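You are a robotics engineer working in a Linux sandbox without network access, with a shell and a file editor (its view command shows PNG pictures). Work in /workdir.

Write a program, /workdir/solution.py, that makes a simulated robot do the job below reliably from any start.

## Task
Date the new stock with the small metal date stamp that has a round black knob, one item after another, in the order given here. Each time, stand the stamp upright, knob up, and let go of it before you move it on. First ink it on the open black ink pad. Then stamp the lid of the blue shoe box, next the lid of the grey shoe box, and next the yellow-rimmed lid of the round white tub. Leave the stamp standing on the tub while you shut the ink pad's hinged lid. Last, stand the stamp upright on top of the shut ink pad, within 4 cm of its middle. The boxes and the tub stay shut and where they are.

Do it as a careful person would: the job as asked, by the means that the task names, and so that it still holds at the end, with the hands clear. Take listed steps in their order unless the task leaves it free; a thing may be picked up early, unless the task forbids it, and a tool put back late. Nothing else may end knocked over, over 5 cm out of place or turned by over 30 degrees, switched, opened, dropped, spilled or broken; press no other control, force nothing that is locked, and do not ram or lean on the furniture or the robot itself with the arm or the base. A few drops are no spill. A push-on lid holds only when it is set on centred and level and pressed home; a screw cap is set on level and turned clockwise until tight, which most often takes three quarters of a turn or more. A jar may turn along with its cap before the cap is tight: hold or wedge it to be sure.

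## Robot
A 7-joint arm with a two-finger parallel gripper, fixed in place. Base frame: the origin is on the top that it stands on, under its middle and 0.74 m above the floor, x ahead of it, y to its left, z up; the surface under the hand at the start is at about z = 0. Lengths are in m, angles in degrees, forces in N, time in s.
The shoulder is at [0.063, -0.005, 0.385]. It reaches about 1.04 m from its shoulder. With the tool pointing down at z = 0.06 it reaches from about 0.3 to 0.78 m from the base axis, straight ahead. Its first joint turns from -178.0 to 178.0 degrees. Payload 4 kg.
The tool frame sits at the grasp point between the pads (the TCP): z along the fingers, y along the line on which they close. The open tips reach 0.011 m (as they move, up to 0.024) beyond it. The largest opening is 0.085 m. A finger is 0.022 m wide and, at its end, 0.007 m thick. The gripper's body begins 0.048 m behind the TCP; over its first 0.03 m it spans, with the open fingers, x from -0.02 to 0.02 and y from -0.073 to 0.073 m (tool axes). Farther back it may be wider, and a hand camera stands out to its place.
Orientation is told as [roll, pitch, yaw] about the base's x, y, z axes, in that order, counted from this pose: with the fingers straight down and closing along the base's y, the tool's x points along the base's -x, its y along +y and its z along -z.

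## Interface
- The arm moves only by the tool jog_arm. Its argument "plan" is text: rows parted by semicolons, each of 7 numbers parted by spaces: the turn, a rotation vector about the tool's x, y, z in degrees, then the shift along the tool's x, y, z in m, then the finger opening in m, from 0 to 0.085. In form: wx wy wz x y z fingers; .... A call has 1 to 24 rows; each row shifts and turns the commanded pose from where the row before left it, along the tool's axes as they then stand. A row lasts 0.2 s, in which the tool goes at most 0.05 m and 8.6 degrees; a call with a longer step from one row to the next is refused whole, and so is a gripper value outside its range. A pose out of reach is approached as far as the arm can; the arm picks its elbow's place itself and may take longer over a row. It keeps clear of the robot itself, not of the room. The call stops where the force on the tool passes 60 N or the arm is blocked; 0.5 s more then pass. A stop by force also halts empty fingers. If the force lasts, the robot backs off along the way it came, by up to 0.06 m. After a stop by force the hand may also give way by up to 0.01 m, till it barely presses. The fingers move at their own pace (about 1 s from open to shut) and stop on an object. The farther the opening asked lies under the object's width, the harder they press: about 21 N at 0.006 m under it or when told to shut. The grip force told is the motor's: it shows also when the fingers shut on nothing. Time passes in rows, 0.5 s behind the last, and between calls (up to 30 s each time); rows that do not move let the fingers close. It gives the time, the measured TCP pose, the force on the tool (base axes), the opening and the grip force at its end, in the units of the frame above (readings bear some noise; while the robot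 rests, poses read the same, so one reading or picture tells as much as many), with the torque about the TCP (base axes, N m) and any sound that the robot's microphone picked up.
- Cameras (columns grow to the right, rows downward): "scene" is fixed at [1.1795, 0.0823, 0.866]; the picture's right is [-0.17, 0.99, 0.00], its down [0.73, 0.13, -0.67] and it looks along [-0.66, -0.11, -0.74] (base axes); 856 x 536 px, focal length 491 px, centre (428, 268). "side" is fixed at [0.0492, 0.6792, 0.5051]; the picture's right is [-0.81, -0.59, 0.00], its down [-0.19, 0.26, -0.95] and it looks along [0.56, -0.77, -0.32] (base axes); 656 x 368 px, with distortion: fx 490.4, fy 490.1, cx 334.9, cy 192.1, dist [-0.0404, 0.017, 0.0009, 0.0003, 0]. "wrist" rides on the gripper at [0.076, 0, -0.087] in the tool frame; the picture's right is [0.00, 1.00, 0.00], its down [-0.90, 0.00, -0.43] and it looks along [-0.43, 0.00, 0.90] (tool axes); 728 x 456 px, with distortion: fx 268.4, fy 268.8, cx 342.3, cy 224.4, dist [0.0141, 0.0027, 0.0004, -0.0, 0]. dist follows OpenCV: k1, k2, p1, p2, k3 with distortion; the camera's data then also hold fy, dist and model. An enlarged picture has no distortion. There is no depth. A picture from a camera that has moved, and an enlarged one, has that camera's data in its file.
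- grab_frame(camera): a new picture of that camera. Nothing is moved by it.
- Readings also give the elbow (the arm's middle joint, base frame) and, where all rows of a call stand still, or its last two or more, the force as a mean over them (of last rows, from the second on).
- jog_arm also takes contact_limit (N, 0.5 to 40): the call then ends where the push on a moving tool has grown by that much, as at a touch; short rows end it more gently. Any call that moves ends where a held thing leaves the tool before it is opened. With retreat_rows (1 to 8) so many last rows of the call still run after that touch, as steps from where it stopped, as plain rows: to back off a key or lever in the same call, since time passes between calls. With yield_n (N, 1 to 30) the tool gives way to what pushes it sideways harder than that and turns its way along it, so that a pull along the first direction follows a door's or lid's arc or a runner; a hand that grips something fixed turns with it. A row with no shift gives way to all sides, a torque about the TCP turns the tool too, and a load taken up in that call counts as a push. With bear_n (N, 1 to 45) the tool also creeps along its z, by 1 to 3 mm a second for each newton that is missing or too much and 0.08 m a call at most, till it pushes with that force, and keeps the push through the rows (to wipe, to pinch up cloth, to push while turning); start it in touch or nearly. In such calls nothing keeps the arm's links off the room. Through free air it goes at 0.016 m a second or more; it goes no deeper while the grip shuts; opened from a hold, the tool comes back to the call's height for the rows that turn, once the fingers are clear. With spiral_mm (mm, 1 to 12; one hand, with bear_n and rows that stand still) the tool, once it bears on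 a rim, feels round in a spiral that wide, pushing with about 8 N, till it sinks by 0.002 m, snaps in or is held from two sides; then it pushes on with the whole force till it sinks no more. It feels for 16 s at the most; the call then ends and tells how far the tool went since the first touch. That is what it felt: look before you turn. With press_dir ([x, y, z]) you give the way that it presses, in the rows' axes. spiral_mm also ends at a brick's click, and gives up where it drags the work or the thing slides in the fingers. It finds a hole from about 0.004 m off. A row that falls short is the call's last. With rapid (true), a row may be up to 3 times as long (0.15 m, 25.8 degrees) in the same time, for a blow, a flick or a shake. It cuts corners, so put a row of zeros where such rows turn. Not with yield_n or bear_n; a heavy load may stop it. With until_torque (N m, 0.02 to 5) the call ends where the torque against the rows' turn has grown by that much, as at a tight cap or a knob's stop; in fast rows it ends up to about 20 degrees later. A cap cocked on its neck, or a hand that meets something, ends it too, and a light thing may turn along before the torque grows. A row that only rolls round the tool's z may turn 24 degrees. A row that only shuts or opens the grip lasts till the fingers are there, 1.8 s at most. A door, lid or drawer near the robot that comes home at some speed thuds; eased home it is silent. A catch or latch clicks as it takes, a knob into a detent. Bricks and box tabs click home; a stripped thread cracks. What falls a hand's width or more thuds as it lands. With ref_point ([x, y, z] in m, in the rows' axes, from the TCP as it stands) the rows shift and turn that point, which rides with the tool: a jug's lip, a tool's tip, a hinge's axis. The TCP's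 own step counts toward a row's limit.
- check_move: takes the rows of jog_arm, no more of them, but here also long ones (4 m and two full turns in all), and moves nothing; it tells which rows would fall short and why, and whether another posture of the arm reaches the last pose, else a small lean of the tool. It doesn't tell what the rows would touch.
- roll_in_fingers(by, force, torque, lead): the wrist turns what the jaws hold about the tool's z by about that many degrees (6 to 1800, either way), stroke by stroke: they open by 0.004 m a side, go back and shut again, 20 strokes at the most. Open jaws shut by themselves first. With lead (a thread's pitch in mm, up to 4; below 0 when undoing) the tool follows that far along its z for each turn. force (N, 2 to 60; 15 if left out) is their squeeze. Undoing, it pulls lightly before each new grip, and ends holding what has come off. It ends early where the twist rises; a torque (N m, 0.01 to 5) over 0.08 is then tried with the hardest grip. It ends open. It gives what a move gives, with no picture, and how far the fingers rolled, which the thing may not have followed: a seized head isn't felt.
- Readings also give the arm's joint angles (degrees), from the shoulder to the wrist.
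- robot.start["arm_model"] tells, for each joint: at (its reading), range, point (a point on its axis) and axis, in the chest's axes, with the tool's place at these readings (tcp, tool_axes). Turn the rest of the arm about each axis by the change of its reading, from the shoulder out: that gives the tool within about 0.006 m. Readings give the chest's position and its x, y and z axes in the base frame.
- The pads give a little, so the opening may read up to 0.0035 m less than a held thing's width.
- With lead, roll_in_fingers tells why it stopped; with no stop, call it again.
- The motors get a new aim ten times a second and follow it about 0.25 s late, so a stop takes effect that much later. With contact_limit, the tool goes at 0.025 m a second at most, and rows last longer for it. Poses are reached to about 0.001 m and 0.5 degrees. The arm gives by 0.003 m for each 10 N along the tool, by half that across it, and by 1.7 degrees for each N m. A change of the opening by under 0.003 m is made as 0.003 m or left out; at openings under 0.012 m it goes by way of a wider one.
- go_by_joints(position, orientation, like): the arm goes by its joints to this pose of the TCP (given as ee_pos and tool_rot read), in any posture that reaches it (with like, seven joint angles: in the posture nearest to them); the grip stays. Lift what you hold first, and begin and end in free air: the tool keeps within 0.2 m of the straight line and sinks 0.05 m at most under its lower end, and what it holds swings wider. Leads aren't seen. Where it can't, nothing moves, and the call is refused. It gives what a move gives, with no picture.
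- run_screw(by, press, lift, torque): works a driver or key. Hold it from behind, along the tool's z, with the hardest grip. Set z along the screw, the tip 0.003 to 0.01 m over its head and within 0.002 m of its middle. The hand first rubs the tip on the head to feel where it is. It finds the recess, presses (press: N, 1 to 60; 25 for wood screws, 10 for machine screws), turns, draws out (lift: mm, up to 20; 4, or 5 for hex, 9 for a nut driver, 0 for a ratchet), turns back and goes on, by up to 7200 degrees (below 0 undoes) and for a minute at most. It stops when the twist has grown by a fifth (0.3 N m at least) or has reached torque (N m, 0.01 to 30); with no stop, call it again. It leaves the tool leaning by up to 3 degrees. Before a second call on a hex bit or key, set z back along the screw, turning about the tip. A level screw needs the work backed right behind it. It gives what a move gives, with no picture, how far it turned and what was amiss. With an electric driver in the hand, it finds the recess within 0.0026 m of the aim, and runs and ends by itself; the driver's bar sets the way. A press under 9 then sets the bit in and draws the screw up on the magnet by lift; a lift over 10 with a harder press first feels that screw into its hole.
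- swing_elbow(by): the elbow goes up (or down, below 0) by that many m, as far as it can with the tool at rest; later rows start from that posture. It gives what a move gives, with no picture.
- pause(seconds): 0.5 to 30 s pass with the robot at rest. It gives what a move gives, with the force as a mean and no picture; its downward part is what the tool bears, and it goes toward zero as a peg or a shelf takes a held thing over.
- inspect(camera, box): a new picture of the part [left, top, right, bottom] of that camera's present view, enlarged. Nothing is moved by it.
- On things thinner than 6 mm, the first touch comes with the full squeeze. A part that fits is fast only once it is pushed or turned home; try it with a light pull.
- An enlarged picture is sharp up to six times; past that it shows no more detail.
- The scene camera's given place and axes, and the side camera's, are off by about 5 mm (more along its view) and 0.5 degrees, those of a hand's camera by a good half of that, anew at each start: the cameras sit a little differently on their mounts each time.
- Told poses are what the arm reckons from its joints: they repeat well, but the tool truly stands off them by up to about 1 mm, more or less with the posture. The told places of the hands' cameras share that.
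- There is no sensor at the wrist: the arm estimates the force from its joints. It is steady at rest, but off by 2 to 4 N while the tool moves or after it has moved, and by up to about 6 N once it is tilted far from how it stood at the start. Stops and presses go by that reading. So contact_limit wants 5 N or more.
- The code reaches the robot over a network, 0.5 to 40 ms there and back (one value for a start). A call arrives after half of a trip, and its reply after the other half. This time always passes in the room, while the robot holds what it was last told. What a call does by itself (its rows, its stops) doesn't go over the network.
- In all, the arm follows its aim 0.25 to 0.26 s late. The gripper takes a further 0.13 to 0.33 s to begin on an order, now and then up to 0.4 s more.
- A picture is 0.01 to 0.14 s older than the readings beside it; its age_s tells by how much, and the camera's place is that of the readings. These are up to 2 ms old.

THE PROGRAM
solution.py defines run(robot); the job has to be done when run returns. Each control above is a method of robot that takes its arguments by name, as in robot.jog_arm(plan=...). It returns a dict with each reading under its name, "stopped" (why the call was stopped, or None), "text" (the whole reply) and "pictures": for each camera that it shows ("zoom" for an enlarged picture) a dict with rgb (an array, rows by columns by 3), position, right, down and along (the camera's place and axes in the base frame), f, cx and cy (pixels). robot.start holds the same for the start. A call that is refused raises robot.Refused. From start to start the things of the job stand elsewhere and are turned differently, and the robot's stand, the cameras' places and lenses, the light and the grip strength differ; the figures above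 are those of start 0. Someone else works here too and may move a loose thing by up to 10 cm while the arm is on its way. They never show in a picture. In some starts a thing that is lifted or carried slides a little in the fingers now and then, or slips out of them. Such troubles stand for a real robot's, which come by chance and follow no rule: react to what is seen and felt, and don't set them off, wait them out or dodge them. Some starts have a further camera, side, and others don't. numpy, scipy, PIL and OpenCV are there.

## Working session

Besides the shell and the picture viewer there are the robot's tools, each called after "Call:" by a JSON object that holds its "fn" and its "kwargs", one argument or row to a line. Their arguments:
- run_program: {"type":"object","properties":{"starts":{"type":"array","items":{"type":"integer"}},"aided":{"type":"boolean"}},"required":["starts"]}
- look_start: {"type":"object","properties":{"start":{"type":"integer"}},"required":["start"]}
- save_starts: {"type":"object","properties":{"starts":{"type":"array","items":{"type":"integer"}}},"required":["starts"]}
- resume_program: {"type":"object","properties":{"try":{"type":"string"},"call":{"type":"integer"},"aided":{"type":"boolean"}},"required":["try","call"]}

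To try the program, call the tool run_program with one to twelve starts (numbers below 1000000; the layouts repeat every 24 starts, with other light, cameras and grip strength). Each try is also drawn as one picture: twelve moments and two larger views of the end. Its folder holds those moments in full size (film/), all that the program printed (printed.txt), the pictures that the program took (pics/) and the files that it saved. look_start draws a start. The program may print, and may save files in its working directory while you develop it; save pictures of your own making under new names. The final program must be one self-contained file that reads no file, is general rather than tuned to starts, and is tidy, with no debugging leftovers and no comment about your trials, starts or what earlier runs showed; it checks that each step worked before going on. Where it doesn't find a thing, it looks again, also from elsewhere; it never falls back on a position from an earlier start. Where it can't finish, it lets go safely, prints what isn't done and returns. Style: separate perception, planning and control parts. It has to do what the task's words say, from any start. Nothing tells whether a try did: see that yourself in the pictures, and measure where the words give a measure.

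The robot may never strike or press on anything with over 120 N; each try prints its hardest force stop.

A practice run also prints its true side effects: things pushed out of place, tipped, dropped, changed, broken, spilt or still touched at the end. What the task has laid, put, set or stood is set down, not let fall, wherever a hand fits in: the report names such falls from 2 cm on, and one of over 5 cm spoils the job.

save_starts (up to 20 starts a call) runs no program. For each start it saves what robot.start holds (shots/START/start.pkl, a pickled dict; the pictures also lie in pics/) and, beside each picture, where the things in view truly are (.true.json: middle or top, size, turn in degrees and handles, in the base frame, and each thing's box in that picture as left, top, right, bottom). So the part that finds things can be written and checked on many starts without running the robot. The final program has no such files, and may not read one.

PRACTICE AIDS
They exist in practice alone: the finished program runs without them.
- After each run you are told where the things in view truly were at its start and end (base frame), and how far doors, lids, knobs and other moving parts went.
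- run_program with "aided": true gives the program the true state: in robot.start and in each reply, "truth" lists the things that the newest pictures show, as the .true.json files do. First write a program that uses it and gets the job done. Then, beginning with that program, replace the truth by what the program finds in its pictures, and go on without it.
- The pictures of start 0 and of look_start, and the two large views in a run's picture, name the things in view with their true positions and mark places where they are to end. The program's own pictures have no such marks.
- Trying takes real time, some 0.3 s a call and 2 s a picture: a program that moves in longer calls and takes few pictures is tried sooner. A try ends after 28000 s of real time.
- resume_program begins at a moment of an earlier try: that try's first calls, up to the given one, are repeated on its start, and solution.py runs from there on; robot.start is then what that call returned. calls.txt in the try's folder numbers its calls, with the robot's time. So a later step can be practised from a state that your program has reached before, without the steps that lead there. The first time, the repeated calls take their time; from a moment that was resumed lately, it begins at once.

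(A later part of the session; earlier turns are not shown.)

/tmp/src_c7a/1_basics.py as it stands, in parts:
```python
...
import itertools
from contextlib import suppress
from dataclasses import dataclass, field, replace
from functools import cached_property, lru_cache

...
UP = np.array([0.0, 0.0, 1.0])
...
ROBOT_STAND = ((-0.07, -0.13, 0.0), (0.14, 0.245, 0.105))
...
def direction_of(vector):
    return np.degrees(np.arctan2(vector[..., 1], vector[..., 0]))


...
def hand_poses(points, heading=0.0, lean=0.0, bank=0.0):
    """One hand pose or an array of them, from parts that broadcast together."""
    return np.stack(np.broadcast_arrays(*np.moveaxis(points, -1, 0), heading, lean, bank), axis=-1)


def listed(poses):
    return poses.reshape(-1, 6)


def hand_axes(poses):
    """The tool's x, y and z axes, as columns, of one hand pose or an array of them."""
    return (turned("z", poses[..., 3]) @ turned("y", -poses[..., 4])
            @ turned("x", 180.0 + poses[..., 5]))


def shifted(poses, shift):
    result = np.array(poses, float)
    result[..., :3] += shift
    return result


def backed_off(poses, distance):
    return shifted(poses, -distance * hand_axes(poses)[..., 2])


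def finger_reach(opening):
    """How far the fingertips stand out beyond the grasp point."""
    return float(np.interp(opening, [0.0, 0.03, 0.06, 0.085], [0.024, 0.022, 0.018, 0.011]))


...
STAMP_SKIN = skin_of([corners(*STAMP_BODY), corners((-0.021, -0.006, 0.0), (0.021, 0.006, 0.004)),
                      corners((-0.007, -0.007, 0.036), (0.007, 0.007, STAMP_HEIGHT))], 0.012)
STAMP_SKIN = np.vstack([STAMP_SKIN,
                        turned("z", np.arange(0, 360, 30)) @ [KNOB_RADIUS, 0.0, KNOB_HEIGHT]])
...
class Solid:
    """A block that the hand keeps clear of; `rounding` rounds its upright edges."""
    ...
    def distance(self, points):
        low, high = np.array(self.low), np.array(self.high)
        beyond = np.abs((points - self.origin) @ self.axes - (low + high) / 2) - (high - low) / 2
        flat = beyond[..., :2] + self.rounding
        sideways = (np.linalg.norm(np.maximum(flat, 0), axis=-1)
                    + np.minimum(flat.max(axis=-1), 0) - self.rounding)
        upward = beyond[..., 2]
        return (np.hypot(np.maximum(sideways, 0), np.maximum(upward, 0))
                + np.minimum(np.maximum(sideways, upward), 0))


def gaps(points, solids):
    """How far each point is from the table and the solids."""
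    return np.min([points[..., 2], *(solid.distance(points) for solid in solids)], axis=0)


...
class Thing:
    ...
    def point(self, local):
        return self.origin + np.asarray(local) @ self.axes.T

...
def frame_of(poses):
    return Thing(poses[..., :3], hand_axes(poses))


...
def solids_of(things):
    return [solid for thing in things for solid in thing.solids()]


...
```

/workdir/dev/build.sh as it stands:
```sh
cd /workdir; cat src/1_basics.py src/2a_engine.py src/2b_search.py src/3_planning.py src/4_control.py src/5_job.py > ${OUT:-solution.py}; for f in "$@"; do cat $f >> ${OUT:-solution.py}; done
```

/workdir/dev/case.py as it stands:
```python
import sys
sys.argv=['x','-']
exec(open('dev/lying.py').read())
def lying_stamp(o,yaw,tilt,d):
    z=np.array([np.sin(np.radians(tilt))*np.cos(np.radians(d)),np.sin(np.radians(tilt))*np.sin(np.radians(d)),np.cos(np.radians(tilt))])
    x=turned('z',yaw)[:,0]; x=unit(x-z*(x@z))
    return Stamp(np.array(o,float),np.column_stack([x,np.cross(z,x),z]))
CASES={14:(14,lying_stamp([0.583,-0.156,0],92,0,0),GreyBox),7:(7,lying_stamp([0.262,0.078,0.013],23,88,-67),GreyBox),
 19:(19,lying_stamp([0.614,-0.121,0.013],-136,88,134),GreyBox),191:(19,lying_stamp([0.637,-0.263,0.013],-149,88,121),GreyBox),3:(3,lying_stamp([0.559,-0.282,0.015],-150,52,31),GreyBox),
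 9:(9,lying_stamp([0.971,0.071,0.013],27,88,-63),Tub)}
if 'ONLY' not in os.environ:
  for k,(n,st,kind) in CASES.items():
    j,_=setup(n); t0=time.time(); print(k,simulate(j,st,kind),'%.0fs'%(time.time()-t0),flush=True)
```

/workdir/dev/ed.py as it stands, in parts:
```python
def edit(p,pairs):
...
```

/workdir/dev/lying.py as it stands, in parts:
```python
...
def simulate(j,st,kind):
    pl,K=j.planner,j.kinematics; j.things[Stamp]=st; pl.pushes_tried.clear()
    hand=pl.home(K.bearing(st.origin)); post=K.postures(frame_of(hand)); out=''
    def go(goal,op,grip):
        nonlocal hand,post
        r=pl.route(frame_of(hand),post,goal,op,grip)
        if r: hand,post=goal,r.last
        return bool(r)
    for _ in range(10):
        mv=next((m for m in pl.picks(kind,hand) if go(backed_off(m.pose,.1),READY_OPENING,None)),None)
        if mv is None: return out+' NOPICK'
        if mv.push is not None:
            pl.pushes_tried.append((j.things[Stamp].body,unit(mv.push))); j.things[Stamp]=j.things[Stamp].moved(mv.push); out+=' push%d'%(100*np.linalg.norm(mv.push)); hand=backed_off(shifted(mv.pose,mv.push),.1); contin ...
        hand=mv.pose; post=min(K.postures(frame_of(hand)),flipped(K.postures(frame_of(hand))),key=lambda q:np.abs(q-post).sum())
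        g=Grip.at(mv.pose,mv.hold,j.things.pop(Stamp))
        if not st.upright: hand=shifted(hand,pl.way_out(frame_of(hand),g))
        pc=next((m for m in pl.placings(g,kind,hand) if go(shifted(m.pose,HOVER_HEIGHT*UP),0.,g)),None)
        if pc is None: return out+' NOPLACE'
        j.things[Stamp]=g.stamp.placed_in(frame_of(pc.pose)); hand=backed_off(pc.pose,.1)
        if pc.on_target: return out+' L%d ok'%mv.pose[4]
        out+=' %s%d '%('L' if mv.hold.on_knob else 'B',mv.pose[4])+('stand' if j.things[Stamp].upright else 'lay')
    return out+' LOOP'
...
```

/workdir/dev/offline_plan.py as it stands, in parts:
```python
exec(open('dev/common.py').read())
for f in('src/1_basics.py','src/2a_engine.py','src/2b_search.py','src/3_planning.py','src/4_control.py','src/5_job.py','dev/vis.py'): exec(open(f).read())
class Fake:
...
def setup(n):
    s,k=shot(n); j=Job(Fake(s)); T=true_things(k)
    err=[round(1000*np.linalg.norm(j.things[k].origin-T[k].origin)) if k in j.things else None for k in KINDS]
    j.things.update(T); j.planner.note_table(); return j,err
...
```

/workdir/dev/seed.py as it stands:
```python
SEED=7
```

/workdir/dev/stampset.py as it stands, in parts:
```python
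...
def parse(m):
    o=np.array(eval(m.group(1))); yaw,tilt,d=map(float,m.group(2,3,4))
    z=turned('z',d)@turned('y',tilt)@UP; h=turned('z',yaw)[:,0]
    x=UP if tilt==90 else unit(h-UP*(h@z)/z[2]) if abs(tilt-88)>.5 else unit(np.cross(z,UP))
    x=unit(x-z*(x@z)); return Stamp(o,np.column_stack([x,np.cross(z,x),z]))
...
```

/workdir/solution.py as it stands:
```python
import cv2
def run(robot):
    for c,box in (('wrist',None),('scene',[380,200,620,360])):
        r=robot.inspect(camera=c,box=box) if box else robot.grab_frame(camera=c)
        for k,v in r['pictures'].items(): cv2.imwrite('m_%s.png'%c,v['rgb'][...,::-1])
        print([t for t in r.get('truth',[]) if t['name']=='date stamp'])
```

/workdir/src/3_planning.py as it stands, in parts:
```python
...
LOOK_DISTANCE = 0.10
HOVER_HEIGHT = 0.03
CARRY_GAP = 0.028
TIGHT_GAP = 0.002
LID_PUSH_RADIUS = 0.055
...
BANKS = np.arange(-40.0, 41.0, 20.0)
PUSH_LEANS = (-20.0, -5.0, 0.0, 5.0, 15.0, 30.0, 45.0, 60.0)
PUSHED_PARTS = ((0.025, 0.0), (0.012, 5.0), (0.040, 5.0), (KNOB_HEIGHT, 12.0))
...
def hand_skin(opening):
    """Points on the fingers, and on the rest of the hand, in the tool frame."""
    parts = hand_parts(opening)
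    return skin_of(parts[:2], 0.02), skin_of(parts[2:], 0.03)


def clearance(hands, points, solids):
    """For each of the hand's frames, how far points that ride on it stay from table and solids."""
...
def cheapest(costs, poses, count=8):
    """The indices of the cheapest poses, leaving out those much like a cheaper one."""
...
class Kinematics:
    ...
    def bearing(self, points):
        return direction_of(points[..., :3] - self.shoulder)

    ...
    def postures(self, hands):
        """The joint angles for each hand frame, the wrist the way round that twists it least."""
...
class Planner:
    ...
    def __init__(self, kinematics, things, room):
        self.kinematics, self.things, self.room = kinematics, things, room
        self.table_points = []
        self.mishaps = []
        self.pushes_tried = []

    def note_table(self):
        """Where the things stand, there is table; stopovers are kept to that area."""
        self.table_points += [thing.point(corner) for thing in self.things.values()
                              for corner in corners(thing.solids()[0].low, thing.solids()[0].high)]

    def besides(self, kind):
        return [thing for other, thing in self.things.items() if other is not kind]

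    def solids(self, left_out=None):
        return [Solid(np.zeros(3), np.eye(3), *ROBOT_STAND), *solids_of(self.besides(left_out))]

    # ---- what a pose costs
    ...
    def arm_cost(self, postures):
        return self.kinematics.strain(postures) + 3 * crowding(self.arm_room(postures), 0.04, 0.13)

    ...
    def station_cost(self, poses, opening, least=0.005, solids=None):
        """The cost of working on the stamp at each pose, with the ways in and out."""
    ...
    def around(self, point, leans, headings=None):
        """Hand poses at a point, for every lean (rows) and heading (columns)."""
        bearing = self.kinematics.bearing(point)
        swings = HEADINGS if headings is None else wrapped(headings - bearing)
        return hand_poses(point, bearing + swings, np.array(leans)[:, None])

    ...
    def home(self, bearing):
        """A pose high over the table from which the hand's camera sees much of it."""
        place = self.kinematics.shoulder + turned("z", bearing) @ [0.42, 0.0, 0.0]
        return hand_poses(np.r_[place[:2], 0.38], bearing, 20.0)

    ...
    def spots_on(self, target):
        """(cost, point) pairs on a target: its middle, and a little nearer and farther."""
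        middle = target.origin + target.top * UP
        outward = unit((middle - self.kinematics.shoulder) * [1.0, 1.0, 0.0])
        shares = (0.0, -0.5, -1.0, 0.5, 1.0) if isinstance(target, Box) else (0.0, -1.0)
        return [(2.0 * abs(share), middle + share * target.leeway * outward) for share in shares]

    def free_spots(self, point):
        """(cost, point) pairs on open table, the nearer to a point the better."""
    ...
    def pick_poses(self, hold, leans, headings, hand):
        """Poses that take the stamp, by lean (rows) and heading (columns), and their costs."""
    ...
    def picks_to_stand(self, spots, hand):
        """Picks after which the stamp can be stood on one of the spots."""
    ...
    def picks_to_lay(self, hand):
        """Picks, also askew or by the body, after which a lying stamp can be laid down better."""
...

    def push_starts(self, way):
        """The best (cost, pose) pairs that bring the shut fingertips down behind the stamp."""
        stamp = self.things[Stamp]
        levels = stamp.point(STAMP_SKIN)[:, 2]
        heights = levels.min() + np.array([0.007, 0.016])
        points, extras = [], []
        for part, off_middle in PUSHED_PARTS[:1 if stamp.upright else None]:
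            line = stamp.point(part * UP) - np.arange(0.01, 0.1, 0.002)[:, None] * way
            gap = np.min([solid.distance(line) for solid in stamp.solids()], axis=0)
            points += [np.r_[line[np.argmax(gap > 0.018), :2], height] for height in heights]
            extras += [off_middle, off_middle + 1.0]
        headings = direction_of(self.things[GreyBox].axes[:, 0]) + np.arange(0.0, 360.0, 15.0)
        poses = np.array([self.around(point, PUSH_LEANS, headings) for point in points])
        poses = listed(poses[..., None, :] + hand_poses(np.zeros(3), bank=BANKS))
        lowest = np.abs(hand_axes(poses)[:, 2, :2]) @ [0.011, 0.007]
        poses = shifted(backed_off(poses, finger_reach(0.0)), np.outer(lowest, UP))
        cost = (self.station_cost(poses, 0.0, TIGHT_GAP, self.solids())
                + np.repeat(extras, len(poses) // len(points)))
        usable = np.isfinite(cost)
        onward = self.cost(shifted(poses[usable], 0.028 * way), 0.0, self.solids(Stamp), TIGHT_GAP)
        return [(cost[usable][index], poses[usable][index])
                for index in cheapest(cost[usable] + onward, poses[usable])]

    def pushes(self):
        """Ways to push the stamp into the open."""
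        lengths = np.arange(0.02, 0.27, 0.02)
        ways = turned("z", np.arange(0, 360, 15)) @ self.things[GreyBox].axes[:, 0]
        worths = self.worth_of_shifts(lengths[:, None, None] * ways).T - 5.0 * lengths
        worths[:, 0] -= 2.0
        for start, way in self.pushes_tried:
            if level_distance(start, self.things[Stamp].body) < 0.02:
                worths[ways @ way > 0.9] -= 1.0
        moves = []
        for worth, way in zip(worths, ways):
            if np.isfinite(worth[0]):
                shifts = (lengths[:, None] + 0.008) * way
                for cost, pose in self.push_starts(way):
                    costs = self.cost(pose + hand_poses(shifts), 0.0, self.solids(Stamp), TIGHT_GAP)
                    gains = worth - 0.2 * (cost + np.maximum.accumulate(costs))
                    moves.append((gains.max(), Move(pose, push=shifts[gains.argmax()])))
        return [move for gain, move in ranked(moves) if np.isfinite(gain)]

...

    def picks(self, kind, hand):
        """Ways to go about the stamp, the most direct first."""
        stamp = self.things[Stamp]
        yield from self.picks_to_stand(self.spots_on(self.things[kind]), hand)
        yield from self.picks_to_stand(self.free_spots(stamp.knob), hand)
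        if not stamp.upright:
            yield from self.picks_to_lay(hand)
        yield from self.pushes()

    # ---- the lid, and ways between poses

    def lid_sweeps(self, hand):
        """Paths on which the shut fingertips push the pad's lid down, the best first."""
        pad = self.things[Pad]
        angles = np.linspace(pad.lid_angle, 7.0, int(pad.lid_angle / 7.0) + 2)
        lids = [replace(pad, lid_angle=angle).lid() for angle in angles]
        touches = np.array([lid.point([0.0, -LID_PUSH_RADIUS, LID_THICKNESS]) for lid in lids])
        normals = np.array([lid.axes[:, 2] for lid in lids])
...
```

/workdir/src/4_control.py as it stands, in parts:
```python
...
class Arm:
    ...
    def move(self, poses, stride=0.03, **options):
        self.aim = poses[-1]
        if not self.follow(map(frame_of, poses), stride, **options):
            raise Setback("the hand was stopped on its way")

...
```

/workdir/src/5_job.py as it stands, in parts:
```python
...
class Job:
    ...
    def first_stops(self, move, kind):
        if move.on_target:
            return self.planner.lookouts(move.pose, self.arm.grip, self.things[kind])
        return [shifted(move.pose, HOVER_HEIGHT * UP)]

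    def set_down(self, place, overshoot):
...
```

```bash
cd /workdir; cat > /tmp/d.py <<'EOF'
import os; os.environ['ONLY']='1'
exec(open('dev/case.py').read())
n,st,kind=CASES[14]; j,_=setup(n); pl=j.planner; j.things[Stamp]=st; K=j.kinematics
hand=pl.home(K.bearing(st.origin))
print(j.things[GreyBox], j.things[BlueBox].origin)
cost,poses=pl.pick_poses(KNOB_HOLD,LEANS,None,hand); print(np.isfinite(cost).sum())
for h in(0,):
  for l in(-20,-10,-5,0):
    p=hand_poses(st.knob,h,l)[None]
    f,r=hand_skin(READY_OPENING)
    print(h,l,pl.arm_cost(K.postures(frame_of(p))),[ (round(1000*clearance(frame_of(q),f,pl.solids(Stamp))[0]),round(1000*clearance(frame_of(q),r,pl.solids(Stamp))[0])) for q in(p,backed_off(p,.02),backed_off(p,.05),backed_off(p,.1),shifted(p,.04*UP))],pl.station_cost(p,READY_OPENING))
print(K.bearing(st.knob))
EOF
OMP_NUM_THREADS=1 python3 /tmp/d.py
```

```text
GreyBox(origin=array([ 0.4  , -0.139,  0.   ]), axes=array([[-1.0000000e+00, -1.2246468e-16,  0.0000000e+00],
       [ 1.2246468e-16, -1.0000000e+00,  0.0000000e+00],
       [ 0.0000000e+00,  0.0000000e+00,  1.0000000e+00]])) [ 0.82  -0.139  0.   ]
0
0 -20 [0.] [(6, -6), (13, 12), (23, 35), (45, 58), (6, 18)] [inf]
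0 -10 [0.] [(9, 7), (12, 10), (18, 26), (41, 73), (9, 14)] [3.58790702]
0 -5 [0.] [(10, 5), (12, 6), (15, 22), (37, 71), (10, 12)] [inf]
0 0 [0.] [(12, 3), (12, 3), (12, 19), (33, 69), (12, 9)] [inf]
-16.608745535013366
```

```bash
cd /workdir; cat > /tmp/e2.py <<'EOF'
import sys; sys.path.insert(0,'/workdir/dev')
from ed import edit
edit('1_basics.py',[
('from contextlib import suppress\n','from contextlib import suppress\nfrom copy import copy\n'),
('''                + np.minimum(np.maximum(sideways, upward), 0))
''','''                + np.minimum(np.maximum(sideways, upward), 0))

    def shrunk(self, by):
        by = np.minimum(by, np.subtract(self.high, self.low) / 2)
        return replace(self, low=self.low + by, high=self.high - by,
                       rounding=max(self.rounding - by[0], 0.0))
'''),
])
edit('3_planning.py',[
('HOVER_HEIGHT = 0.03\n','HOVER_HEIGHT = 0.03\nSTOPOVER_HOVER = 0.08\n'),
('        self.pushes_tried = []\n','''        self.pushes_tried = []
        self.slack = 0.0

    def bolder(self, slack):
        """The same planner, but content with that much less clearance."""
        planner = copy(self)
        planner.slack = slack
        return planner
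'''),
('''        return [Solid(np.zeros(3), np.eye(3), *ROBOT_STAND), *solids_of(self.besides(left_out))]
''','''        solids = [Solid(np.zeros(3), np.eye(3), *ROBOT_STAND), *solids_of(self.besides(left_out))]
        return [solid.shrunk(self.slack) for solid in solids]
'''),
(('    def push_starts(self, way):','    def pushes(self):'),
'''    def push_points(self, way):
        """(cost, point, lead) triples: where a push may begin, and how far the stamp is from there."""
        stamp, steps = self.things[Stamp], np.arange(0.0, 0.1, 0.002)
        floor = stamp.point(STAMP_SKIN)[:, 2].min()
        for part, cost in PUSHED_PARTS[:1 if stamp.upright else None]:
            line = stamp.point(part * UP) - steps[:, None] * way
            gap = np.min([solid.distance(line) for solid in stamp.solids()], axis=0)
            start = np.argmax(gap > 0.018)
            lead = steps[start] - steps[gap < 0.009].max()
            for height, extra in ((0.007, 0.0), (0.016, 1.0)):
                yield cost + extra, np.r_[line[start, :2], floor + height], lead

    def push_starts(self, way):
        """The best (cost, pose, lead) triples that bring the shut fingertips behind the stamp."""
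        extras, points, leads = map(np.array, zip(*self.push_points(way)))
        headings = direction_of(self.things[GreyBox].axes[:, 0]) + np.arange(0.0, 360.0, 15.0)
        poses = np.array([self.around(point, PUSH_LEANS, headings) for point in points])
        poses = listed(poses[..., None, :] + hand_poses(np.zeros(3), bank=BANKS))
        extras, leads = np.repeat([extras, leads], len(poses) // len(points), axis=1)
        lowest = np.abs(hand_axes(poses)[:, 2, :2]) @ [0.011, 0.007]
        poses = shifted(backed_off(poses, finger_reach(0.0)), np.outer(lowest, UP))
        cost = extras + self.station_cost(poses, 0.0, TIGHT_GAP,
                                          self.solids(Stamp) + self.things[Stamp].solids())
        usable, onward = np.isfinite(cost), cost.copy()
        onward[usable] += self.cost(shifted(poses, np.outer(leads + 0.02, way))[usable], 0.0,
                                    self.solids(Stamp), TIGHT_GAP)
        return [(cost[index], poses[index], leads[index]) for index in cheapest(onward, poses)]

'''),
('''                shifts = (lengths[:, None] + 0.008) * way
                for cost, pose in self.push_starts(way):
''','''                for cost, pose, lead in self.push_starts(way):
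                    shifts = (lengths[:, None] + lead) * way
'''),
(('    def picks(self, kind, hand):','    # ---- the lid'),
'''    def picks(self, kind, hand):
        """Ways to go about the stamp, the most direct first. Tight ones come later: on those
        the hand may brush something, which ends the move."""
        stamp = self.things[Stamp]
        for slacks in ((0.0, 0.003), (0.007,)):
            planners = [self.bolder(slack) for slack in slacks]
            for planner in planners:
                yield from planner.picks_to_stand(self.spots_on(self.things[kind]), hand)
                yield from planner.picks_to_stand(self.free_spots(stamp.knob), hand)
                if not stamp.upright:
                    yield from planner.picks_to_lay(hand)
            yield from planners[0].pushes()

'''),
])
edit('5_job.py',[
('''        return [shifted(move.pose, HOVER_HEIGHT * UP)]
''','''        return [shifted(move.pose, STOPOVER_HOVER * UP)]
'''),
])
EOF
python3 /tmp/e2.py; sed -i 's/go(shifted(m.pose,HOVER_HEIGHT\*UP),0.,g)/go(shifted(m.pose,(HOVER_HEIGHT if m.on_target else STOPOVER_HOVER)*UP),0.,g)/; s/moved(mv.push)/moved(mv.push-.009*unit(mv.push))/' dev/lying.py; OMP_NUM_THREADS=1 python3 dev/case.py
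```

```text
14  L-15 ok 1s
7  push19 L-20 lay L45 ok 10s
19  push21 L-10 ok 21s
191  push17 L20 lay L45 ok 4s
3  push21 L-5 ok 11s
9  NOPICK 2s
```

```bash
cd /workdir; bash dev/build.sh dev/tap.py dev/seed.py dev/drop.py; python3 -c "import ast;ast.parse(open('solution.py').read())"
```

```text
(no output)
```

Call:
{"fn": "run_program", "kwargs": {
  "starts": [19,7,3,14],
  "aided": true
}}

```text
start 19: the program ran to its end; ended at 562 s after 310 calls; force stops 0; side effects: dater tipped; dater was dropped, not set down; picture: runs/021_start19/film.png
truly, at the start (base frame, m): date stamp middle [0.407, 0.165, 0.041], turned -111.0 degrees; ink pad middle [0.559, 0.024, 0.007], turned 118.0 degrees; box lid middle [0.82, -0.175, 0.102], turned 180.0 degrees; box lid middle [0.4, -0.175, 0.102], turned 180.0 degrees; lid middle [0.939, 0.041, 0.106], turned -7.0 degrees; ink pad lid middle [0.511, -0.002, 0.04], turned to 110.1 degrees (shut 0.0, open 180.0); shoe box middle [0.4, -0.175, 0.058], turned 180.0 degrees; shoe box middle [0.82, -0.175, 0.058], turned 180.0 degrees
truly, at the end (base frame, m): date stamp middle [0.797, 0.089, 0.014], turned 146.0 degrees; ink pad middle [0.557, 0.03, 0.007], turned 123.0 degrees; box lid middle [0.82, -0.175, 0.102], turned 180.0 degrees; box lid middle [0.394, -0.177, 0.102], turned 179.0 degrees; lid middle [0.939, 0.041, 0.106], turned -7.0 degrees; ink pad lid middle [0.511, 0.001, 0.04], turned to 110.3 degrees (shut 0.0, open 180.0); shoe box middle [0.82, -0.175, 0.058], turned 180.0 degrees; soda crystals tub middle [0.939, 0.041, 0.054], turned -7.0 degrees; shoe box middle [0.394, -0.177, 0.058], turned 179.0 degrees
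truly, parts that move: ink pad lid turns from 0 (shut) to 180 (open) degrees: 110.1 at the start, 110.1 to 110.3 on the way, 110.3 at the end
   found Stamp([0.854, -0.005, 0.0] yaw 16 tilt 0 dir 0 ERR [0, 1, -1] tyaw -164.0 ttilt 0) call 39
   OK Tub after 49 s call 60
MOVED 116.9 box1 [0.4, -0.175, 0.102] [0.394, -0.176, 0.102] 180.0 179.0
   found Stamp([0.627, -0.231, 0.013] yaw -51 tilt 88 dir -141 ERR [1, 0, 0] tyaw 129.0 ttilt 88) call 85
   found Stamp([0.629, -0.223, 0.013] yaw -49 tilt 88 dir -139 ERR [2, -1, 0] tyaw 130.0 ttilt 88) call 109
   found Stamp([0.635, -0.192, 0.013] yaw -55 tilt 88 dir -145 ERR [1, 0, 0] tyaw 125.0 ttilt 88) call 131
   found Stamp([0.595, -0.042, 0.013] yaw 10 tilt 88 dir -80 ERR [1, 0, 0] tyaw -170.0 ttilt 88) call 153
MOVED 319.8 ink pad [0.559, 0.024, 0.007] [0.558, 0.028, 0.007] 118.0 121.0
   found Stamp([0.641, 0.032, 0.013] yaw 50 tilt 88 dir -40 ERR [-1, 0, 0] tyaw -130.0 ttilt 88) call 182
NOTE 215 412.7 ['stopped: the held thing left the tool; the commanded pose is now the measured one']
SETBACK 215 412.7 travel_for the stamp has left the fingers
   found Stamp([0.322, -0.063, 0.013] yaw -130 tilt 88 dir 140 ERR [2, -1, 0] tyaw 49.0 ttilt 88) call 227
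   found Stamp([0.374, -0.03, 0.013] yaw -124 tilt 88 dir 146 ERR [1, -1, 0] tyaw 56.0 ttilt 88) call 247
NOTE 259 489.7 ['stopped in row 4: the held thing left the tool; the commanded pose is now the measured one']
SETBACK 259 489.7 travel_for the stamp has left the fingers
   found Stamp([0.373, -0.027, 0.013] yaw -126 tilt 88 dir 144 ERR [1, 0, 0] tyaw 54.0 ttilt 88) call 272
SETBACK 307 558.5 take_stamp the fingers missed the stamp
Not done: drop1, drop2, drop3 (the fingers missed the stamp).
calls 310 pics 75 clock 562.2 cpu 131 {'take_stamp': 13, 'put_stamp': 5, 'push': 5, 'find': 9, 'shut_pad': 0, 'go_home': 1}

start 7: the program ran to its end; ended at 652 s after 378 calls; force stops 0; side effects: dater was dropped, not set down; picture: runs/021_start7/film.png
truly, at the start (base frame, m): date stamp middle [0.564, 0.419, 0.041], turned -131.0 degrees; ink pad middle [0.552, 0.07, 0.007], turned -3.0 degrees; box lid middle [0.294, -0.17, 0.102], turned 90.0 degrees; box lid middle [0.294, 0.25, 0.102], turned 90.0 degrees; lid middle [0.481, -0.089, 0.106], turned -23.0 degrees; ink pad lid middle [0.555, 0.124, 0.04], turned to 110.1 degrees (shut 0.0, open 180.0); green-striped trainer middle [0.07, 0.618, 0.447], turned 180.0 degrees; shoe box middle [0.294, 0.25, 0.058], turned 90.0 degrees; trail shoe middle [0.062, 0.619, 0.278], turned -179.0 degrees; green-striped trainer middle [0.069, 0.731, 0.446], turned 179.0 degrees; knit trainer middle [0.055, 0.628, 0.623], turned -178.0 degrees; trail shoe middle [0.06, 0.731, 0.277], turned 179.0 degrees; mesh trainer middle [0.062, 0.629, 0.101], turned -179.0 degrees
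truly, at the end (base frame, m): date stamp middle [0.292, -0.173, 0.16], turned 93.0 degrees; ink pad middle [0.552, 0.07, 0.007], turned -3.0 degrees; box lid middle [0.294, -0.172, 0.102], turned 90.0 degrees; box lid middle [0.294, 0.251, 0.102], turned 90.0 degrees; lid middle [0.481, -0.089, 0.106], turned -23.0 degrees; ink pad lid middle [0.555, 0.125, 0.04], turned to 110.3 degrees (shut 0.0, open 180.0); shoe box middle [0.294, -0.172, 0.058], turned 90.0 degrees; soda crystals tub middle [0.481, -0.089, 0.054], turned -23.0 degrees
truly, parts that move: ink pad lid turns from 0 (shut) to 180 (open) degrees: 110.1 at the start, 110.1 to 110.3 on the way, 110.3 at the end
   found Stamp([0.261, 0.083, 0.013] yaw 24 tilt 88 dir -66 ERR [-1, -2, 0] tyaw -156.0 ttilt 88) call 66
   found Stamp([0.44, 0.102, 0.013] yaw 26 tilt 88 dir -64 ERR [0, 0, 0] tyaw -154.0 ttilt 88) call 91
   OK GreyBox after 208 s call 134
   found Stamp([0.485, 0.019, 0.024] yaw -86 tilt 90 dir 139 ERR [0, -1, 0] tyaw 138.0 ttilt 90) call 159
   OK Pad after 94 s call 206
   found Stamp([0.583, -0.042, 0.031] yaw 31 tilt 106 dir 37 ERR [-2, -1, -2] tyaw -142.0 ttilt 104) call 232
   OK Pad after 132 s call 299
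   found Stamp([0.461, 0.023, 0.013] yaw -133 tilt 88 dir 137 ERR [-1, -2, 0] tyaw 48.0 ttilt 88) call 320
   OK BlueBox after 99 s call 377
calls 378 pics 89 clock 652.1 cpu 104 {'take_stamp': 15, 'put_stamp': 9, 'push': 1, 'find': 6, 'shut_pad': 0, 'go_home': 1}

start 3: the program ran to its end; ended at 719 s after 367 calls; force stops 0; side effects: dater was dropped, not set down; picture: runs/021_start3/film.png
truly, at the start (base frame, m): date stamp middle [0.344, 0.186, 0.041], turned 44.0 degrees; ink pad middle [0.454, -0.007, 0.007], turned -152.0 degrees; box lid middle [0.77, -0.271, 0.102], turned 180.0 degrees; box lid middle [0.35, -0.271, 0.102], turned 180.0 degrees; lid middle [0.874, 0.107, 0.106], turned -64.0 degrees; ink pad lid middle [0.479, -0.055, 0.04], turned to 110.1 degrees (shut 0.0, open 180.0); shoe box middle [0.35, -0.271, 0.058], turned 180.0 degrees; trail shoe middle [-0.019, -0.338, 0.278], turned -89.0 degrees; green-striped trainer middle [-0.018, -0.33, 0.447], turned -90.0 degrees; mesh trainer middle [-0.029, -0.338, 0.101], turned -89.0 degrees; knit trainer middle [-0.029, -0.345, 0.623], turned -88.0 degrees
truly, at the end (base frame, m): date stamp middle [0.348, -0.272, 0.16], turned 16.0 degrees; ink pad middle [0.454, -0.007, 0.007], turned -152.0 degrees; box lid middle [0.771, -0.271, 0.102], turned 180.0 degrees; box lid middle [0.35, -0.271, 0.102], turned 180.0 degrees; lid middle [0.874, 0.107, 0.106], turned -64.0 degrees; ink pad lid middle [0.48, -0.055, 0.04], turned to 110.2 degrees (shut 0.0, open 180.0); shoe box middle [0.35, -0.271, 0.058], turned 180.0 degrees
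truly, parts that move: ink pad lid turns from 0 (shut) to 180 (open) degrees: 110.1 at the start, 110.1 to 110.2 on the way, 110.2 at the end
   found Stamp([0.503, -0.258, 0.12] yaw 6 tilt 0 dir 0 ERR [1, -2, -1] tyaw 9.0 ttilt 2) call 37
   OK GreyBox after 65 s call 69
   found Stamp([0.632, 0.109, 0.024] yaw -106 tilt 90 dir 119 ERR [2, -1, 0] tyaw 119.0 ttilt 90) call 91
   OK Pad after 90 s call 129
   found Stamp([0.663, 0.039, 0.024] yaw 86 tilt 90 dir -49 ERR [2, 1, 0] tyaw -49.0 ttilt 90) call 155
   OK Pad after 80 s call 189
   found Stamp([0.563, -0.31, 0.024] yaw 77 tilt 90 dir -58 ERR [2, -1, 0] tyaw -57.0 ttilt 90) call 214
   found Stamp([0.564, -0.286, 0.031] yaw 95 tilt 105 dir 95 ERR [1, -2, -2] tyaw 96.0 ttilt 104) call 237
   found Stamp([0.566, -0.301, 0.031] yaw 99 tilt 105 dir 96 ERR [2, -1, -2] tyaw 97.0 ttilt 104) call 258
   found Stamp([0.571, -0.309, 0.031] yaw 112 tilt 105 dir 107 ERR [2, -2, -2] tyaw 107.0 ttilt 104) call 282
   found Stamp([0.575, -0.159, 0.031] yaw 101 tilt 106 dir 108 ERR [1, -2, -2] tyaw 109.0 ttilt 104) call 304
   OK GreyBox after 374 s call 366
calls 367 pics 103 clock 719.2 cpu 180 {'take_stamp': 14, 'put_stamp': 5, 'push': 4, 'find': 12, 'shut_pad': 0, 'go_home': 1}

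start 14: the program ran to its end; ended at 647 s after 381 calls; force stops 0; side effects: dater was dropped, not set down; picture: runs/021_start14/film.png
truly, at the start (base frame, m): date stamp middle [0.427, 0.024, 0.041], turned -45.0 degrees; ink pad middle [0.679, 0.143, 0.007], turned 13.0 degrees; box lid middle [0.82, -0.139, 0.102], turned 180.0 degrees; box lid middle [0.4, -0.139, 0.102], turned 180.0 degrees; lid middle [0.86, 0.06, 0.106], turned 30.0 degrees; ink pad lid middle [0.667, 0.196, 0.04], turned to 110.1 degrees (shut 0.0, open 180.0); green-striped trainer middle [0.032, -0.331, 0.447], turned -90.0 degrees; trail shoe middle [0.031, -0.338, 0.278], turned -89.0 degrees; shoe box middle [0.4, -0.139, 0.058], turned 180.0 degrees
truly, at the end (base frame, m): date stamp middle [0.86, 0.061, 0.151], turned -145.0 degrees; ink pad middle [0.679, 0.143, 0.007], turned 13.0 degrees; box lid middle [0.82, -0.139, 0.102], turned 180.0 degrees; box lid middle [0.396, -0.138, 0.102], turned -179.0 degrees; lid middle [0.86, 0.06, 0.106], turned 30.0 degrees; ink pad lid middle [0.667, 0.196, 0.04], turned to 110.1 degrees (shut 0.0, open 180.0); soda crystals tub middle [0.86, 0.06, 0.054], turned 30.0 degrees; shoe box middle [0.82, -0.139, 0.058], turned 180.0 degrees
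truly, parts that move: ink pad lid turns from 0 (shut) to 180 (open) degrees: 110.1 at the start, 110.1 to 110.1 on the way, 110.1 at the end
   found Stamp([0.746, 0.044, 0.024] yaw 16 tilt 90 dir -119 ERR [1, 1, 0] tyaw 61.0 ttilt 90) call 49
   OK Pad after 125 s call 97
   found Stamp([0.688, -0.119, 0.12] yaw -14 tilt 0 dir 0 ERR [0, 1, 0] tyaw -14.0 ttilt 0) call 121
   OK GreyBox after 44 s call 141
   found Stamp([0.569, -0.121, 0.024] yaw -142 tilt 90 dir 83 ERR [1, 1, 0] tyaw 84.0 ttilt 90) call 161
   found Stamp([0.564, -0.146, 0.024] yaw -170 tilt 90 dir 55 ERR [2, 1, 0] tyaw 55.0 ttilt 90) call 185
   found Stamp([0.562, -0.145, 0.024] yaw 177 tilt 90 dir 42 ERR [1, 0, 0] tyaw 42.0 ttilt 90) call 216
   found Stamp([0.551, -0.017, 0.024] yaw 159 tilt 90 dir 24 ERR [4, 2, 2] tyaw 25.0 ttilt 104) call 241
   OK GreyBox after 257 s call 290
   found Stamp([0.566, -0.076, 0.024] yaw 139 tilt 90 dir 4 ERR [2, 0, 0] tyaw 4.0 ttilt 90) call 315
   OK Tub after 113 s call 379
calls 380 pics 90 clock 647.3 cpu 128 {'take_stamp': 16, 'put_stamp': 8, 'push': 3, 'find': 7, 'shut_pad': 0, 'go_home': 1}
```

```bash
cd /workdir; awk '/^ +[0-9]+ /{n=$1} n>=247 && n<=260 || n>=290' runs/021_start19/log.txt | grep -v -E "^      |review|grab_frame|sight|still_there" | sed -e 's/, /,/g' -e 's/ \[[-0-9,]*\] \(\[[-0-9,]*\]\)/ \1/' | cut -c1-170; echo; awk '/^ +[0-9]+ /{n=$1} n>=28 && n<=66' runs/021_start7/log.txt | grep -E "^>>|measure|candid|DROP" | sed -e 's/, /,/g' | cut -c1-200
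```

```text
   247 inspect {'camera': 'wrist','box': [231,62,453,284]}
<< measure(Stamp([0.374,-0.031,0.013] yaw -125 tilt 88 dir 145)) -> [0.693,Stamp([0.374,-0.03,0.013] yaw -124 tilt 88 dir 146 ERR [1,-1,0] tyaw 56.0 ttilt 88)]  0.8s
<< examine -> [0.693,Stamp([0.374,-0.03,0.013] yaw -124 tilt 88 dir 146 ERR [1,-1,0] tyaw 56.0 ttilt 88)]  0.9s
<< find -> None  5.6s
   249 jog 476.5 [0.3352,0.0127,0.1321] [0.3,-20.0,-168.2] 0.0523 [1,0,0]  
   250 jog 478.2 [0.3353,0.0124,0.1365] [0.3,-20.0,-168.2] 0.0523 [0,-1,0]  
   251 go_ 479.2 [0.353,0.0056,0.1371] [-0.2,-20.0,176.2] 0.0523 [0,-1,0]  
   252 jog 480.1 [0.3529,0.0071,0.1218] [0.2,-20.3,175.6] 0.0523 [0,0,0]  
<< travel_for(..) -> Move([0.319,0.009,0.028,-4.014,-20.0,0.0] Hold(height=0.07,width=0.03,opening=0.044) False)  0.7s
   253 inspect {'camera': 'wrist','box': [236,91,452,307]}
<< measure(Stamp([0.374,-0.03,0.013] yaw -124 tilt 88 dir 146)) -> [0.721,Stamp([0.374,-0.03,0.013] yaw -124 tilt 88 dir 146 ERR [1,-1,0] tyaw 56.0 ttilt 88)]  1.0s
   254 jog 482.3 [0.353,0.007,0.122] [0.2,-20.2,175.6] 0.0444 [0,0,0]  
   255 jog 483.6 [0.3313,0.0069,0.0656] [0.0,-19.6,176.2] 0.0444 [-2,-2,0]  
   256 jog 485.9 [0.3189,0.009,0.0281] [-0.2,-20.1,176.3] 0.0444 [1,-2,1]  
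   257 jog 487.2 [0.3187,0.009,0.0282] [-0.2,-20.1,175.9] 0.03 [0,-2,1]  
   258 jog 488.2 [0.3188,0.0089,0.0333] [-0.2,-20.1,176.0] 0.03 [0,-3,0]  
<< take_stamp -> None  7.7s
>> put_stamp(GreyBox)
   259 jog 489.7 [0.3191,0.0095,0.1353] [-0.2,-19.8,175.9] 0.0 [2,2,1] stopped in row 4: the held thing left the tool; the commanded pose is now the measured one ['stoppe
<< travel_for RAISED Setback('the stamp has left the fingers')
<< put_stamp RAISED Setback('the stamp has left the fingers')
>> recover()
   260 jog 491.2 [0.3192,0.0095,0.1357] [-0.2,-19.9,176.0] 0.0444 [1,1,0]  
   290 jog 536.6 [0.6868,0.0639,0.028] [0.0,-20.0,-101.5] 0.03 [-2,0,1] stopped in row 6: the force on the tool changed by as much as was asked; the commanded pose now li
   291 jog 537.7 [0.6868,0.0639,0.0279] [0.0,-20.0,-101.5] 0.0444 [-1,0,0]  
   292 jog 539.4 [0.6936,0.0976,0.1221] [0.0,-20.0,-101.5] 0.0444 [-1,-1,0]  
<< set_down -> None  0.0s
   293 inspect {'camera': 'wrist','box': [235,91,451,307]}
<< measure(Stamp([0.733,0.115,0.013] yaw -42 tilt 88 dir -132)) -> [0.645,Stamp([0.733,0.114,0.013] yaw -41 tilt 88 dir -131 ERR [1,-1,0] tyaw 139.0 ttilt 88)]  0.7s
<< put_stamp -> False  1.2s
>> take_stamp(GreyBox)
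   296 jog 541.5 [0.6936,0.0973,0.1217] [-0.1,-20.0,-101.5] 0.0523 [-1,0,0]  
   297 jog 542.7 [0.6934,0.0971,0.1396] [0.0,-20.0,-101.5] 0.0523 [0,0,0]  
   298 go_ 544.9 [0.6472,0.1212,0.1093] [-9.4,7.2,-100.9] 0.0523 [1,-2,2]  
   299 go_ 547.0 [0.6479,0.1089,0.1271] [-6.9,27.8,-112.8] 0.0523 [1,-2,3]  
   300 go_ 549.1 [0.646,0.0147,0.1396] [0.0,35.2,-131.1] 0.0523 [1,-2,4]  
   301 jog 550.0 [0.6459,0.0156,0.1096] [0.0,34.7,-131.5] 0.0523 [2,-1,3]  
<< travel_for(..) -> Move([0.684,0.058,0.028,48.716,35.0,0.0] Hold(height=0.07,width=0.03,opening=0.044) False)  0.3s
   302 inspect {'camera': 'wrist','box': [236,100,450,313]}
<< measure(Stamp([0.733,0.114,0.013] yaw -41 tilt 88 dir -131)) -> [0.767,Stamp([0.732,0.114,0.013] yaw -41 tilt 88 dir -131 ERR [1,-1,0] tyaw 139.0 ttilt 88)]  0.9s
   303 jog 552.0 [0.6458,0.0155,0.1095] [0.0,34.7,-131.6] 0.0444 [2,-1,4]  
   304 jog 553.4 [0.6684,0.0416,0.0603] [-0.1,35.1,-131.1] 0.0444 [2,-1,2]  
   305 jog 555.7 [0.6845,0.0571,0.0276] [-0.2,35.1,-131.6] 0.0444 [0,-2,3]  
   306 jog 557.0 [0.6844,0.0581,0.0279] [-0.2,35.1,-131.5] 0.0 [0,-3,2]  
   307 jog 558.5 [0.6844,0.058,0.0278] [-0.2,35.1,-131.6] 0.0437 [0,-3,2]  
<< take_stamp RAISED Setback('the fingers missed the stamp')
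>> recover()
   308 jog 559.8 [0.6611,0.032,0.0769] [-0.2,35.1,-131.6] 0.0437 [1,-1,4]  
   309 jog 560.9 [0.6611,0.0323,0.0769] [0.2,35.1,-131.3] 0.0516 [3,0,4]  
<< recover -> None  0.0s
>> withdraw()
   310 jog 562.2 [0.6617,0.0322,0.1569] [0.2,35.1,-131.3] 0.0516 [2,-3,3]  
<< withdraw -> None  0.0s

>> recover()
>> take_stamp(GreyBox)
>> find(Stamp([0.268,0.12,0.192] yaw -32 tilt 19 dir 1))
<< candidates(Stamp([0.268,0.12,0.192] yaw -32 tilt 19 dir 1),[..,..,..],6) -> [[0.336,Stamp([0.319,0.527,0.024] yaw 71 tilt 90 dir -64 ERR [59,443,10] tyaw -156.0 ttilt 88)],[0.287,Stamp([0.517,-0.03
>> examine(Stamp([0.319,0.527,0.024] yaw 71 tilt 90 dir -64))
<< measure(Stamp([0.319,0.527,0.024] yaw 71 tilt 90 dir -64)) -> [0.077,Stamp([0.368,0.372,0.133] yaw 180 tilt 88 dir 90 ERR [90,365,120] tyaw -156.0 ttilt 88)]  0.4s
<< measure(Stamp([0.319,0.527,0.024] yaw 71 tilt 90 dir -64)) -> [0.116,Stamp([0.389,0.35,0.144] yaw -136 tilt 90 dir 89 ERR [112,342,130] tyaw -156.0 ttilt 88)]  0.8s
<< measure(Stamp([0.319,0.527,0.024] yaw 71 tilt 90 dir -64)) -> [0.243,Stamp([0.38,0.388,0.133] yaw 82 tilt 88 dir -8 ERR [142,334,120] tyaw -156.0 ttilt 88)]  0.8s
>> examine(Stamp([0.517,-0.032,0.131] yaw 143 tilt 90 dir 8))
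<< measure(Stamp([0.517,-0.032,0.131] yaw 143 tilt 90 dir 8)) -> [0.320,Stamp([0.581,0.037,0.013] yaw -3 tilt 0 dir 0 ERR [303,-11,39] tyaw -156.0 ttilt 88)]  2.1s
<< measure(Stamp([0.517,-0.032,0.131] yaw 143 tilt 90 dir 8)) -> [0.364,Stamp([0.58,0.038,0.011] yaw -3 tilt 0 dir 0 ERR [302,-10,37] tyaw -156.0 ttilt 88)]  2.1s
<< measure(Stamp([0.517,-0.032,0.131] yaw 143 tilt 90 dir 8)) -> [0.207,Stamp([0.58,0.039,0.013] yaw -3 tilt 0 dir 0 ERR [302,-9,40] tyaw -156.0 ttilt 88)]  0.9s
>> examine(Stamp([0.274,0.073,0.024] yaw 79 tilt 90 dir -56))
<< measure(Stamp([0.274,0.073,0.024] yaw 79 tilt 90 dir -56)) -> [0.693,Stamp([0.261,0.083,0.013] yaw 24 tilt 88 dir -66 ERR [-1,-2,0] tyaw -156.0 ttilt 88)]  0.9s
```

```bash
cd /workdir; bash dev/build.sh dev/tap.py; python3 -c "import ast;ast.parse(open('solution.py').read())"
```

```text
(no output)
```

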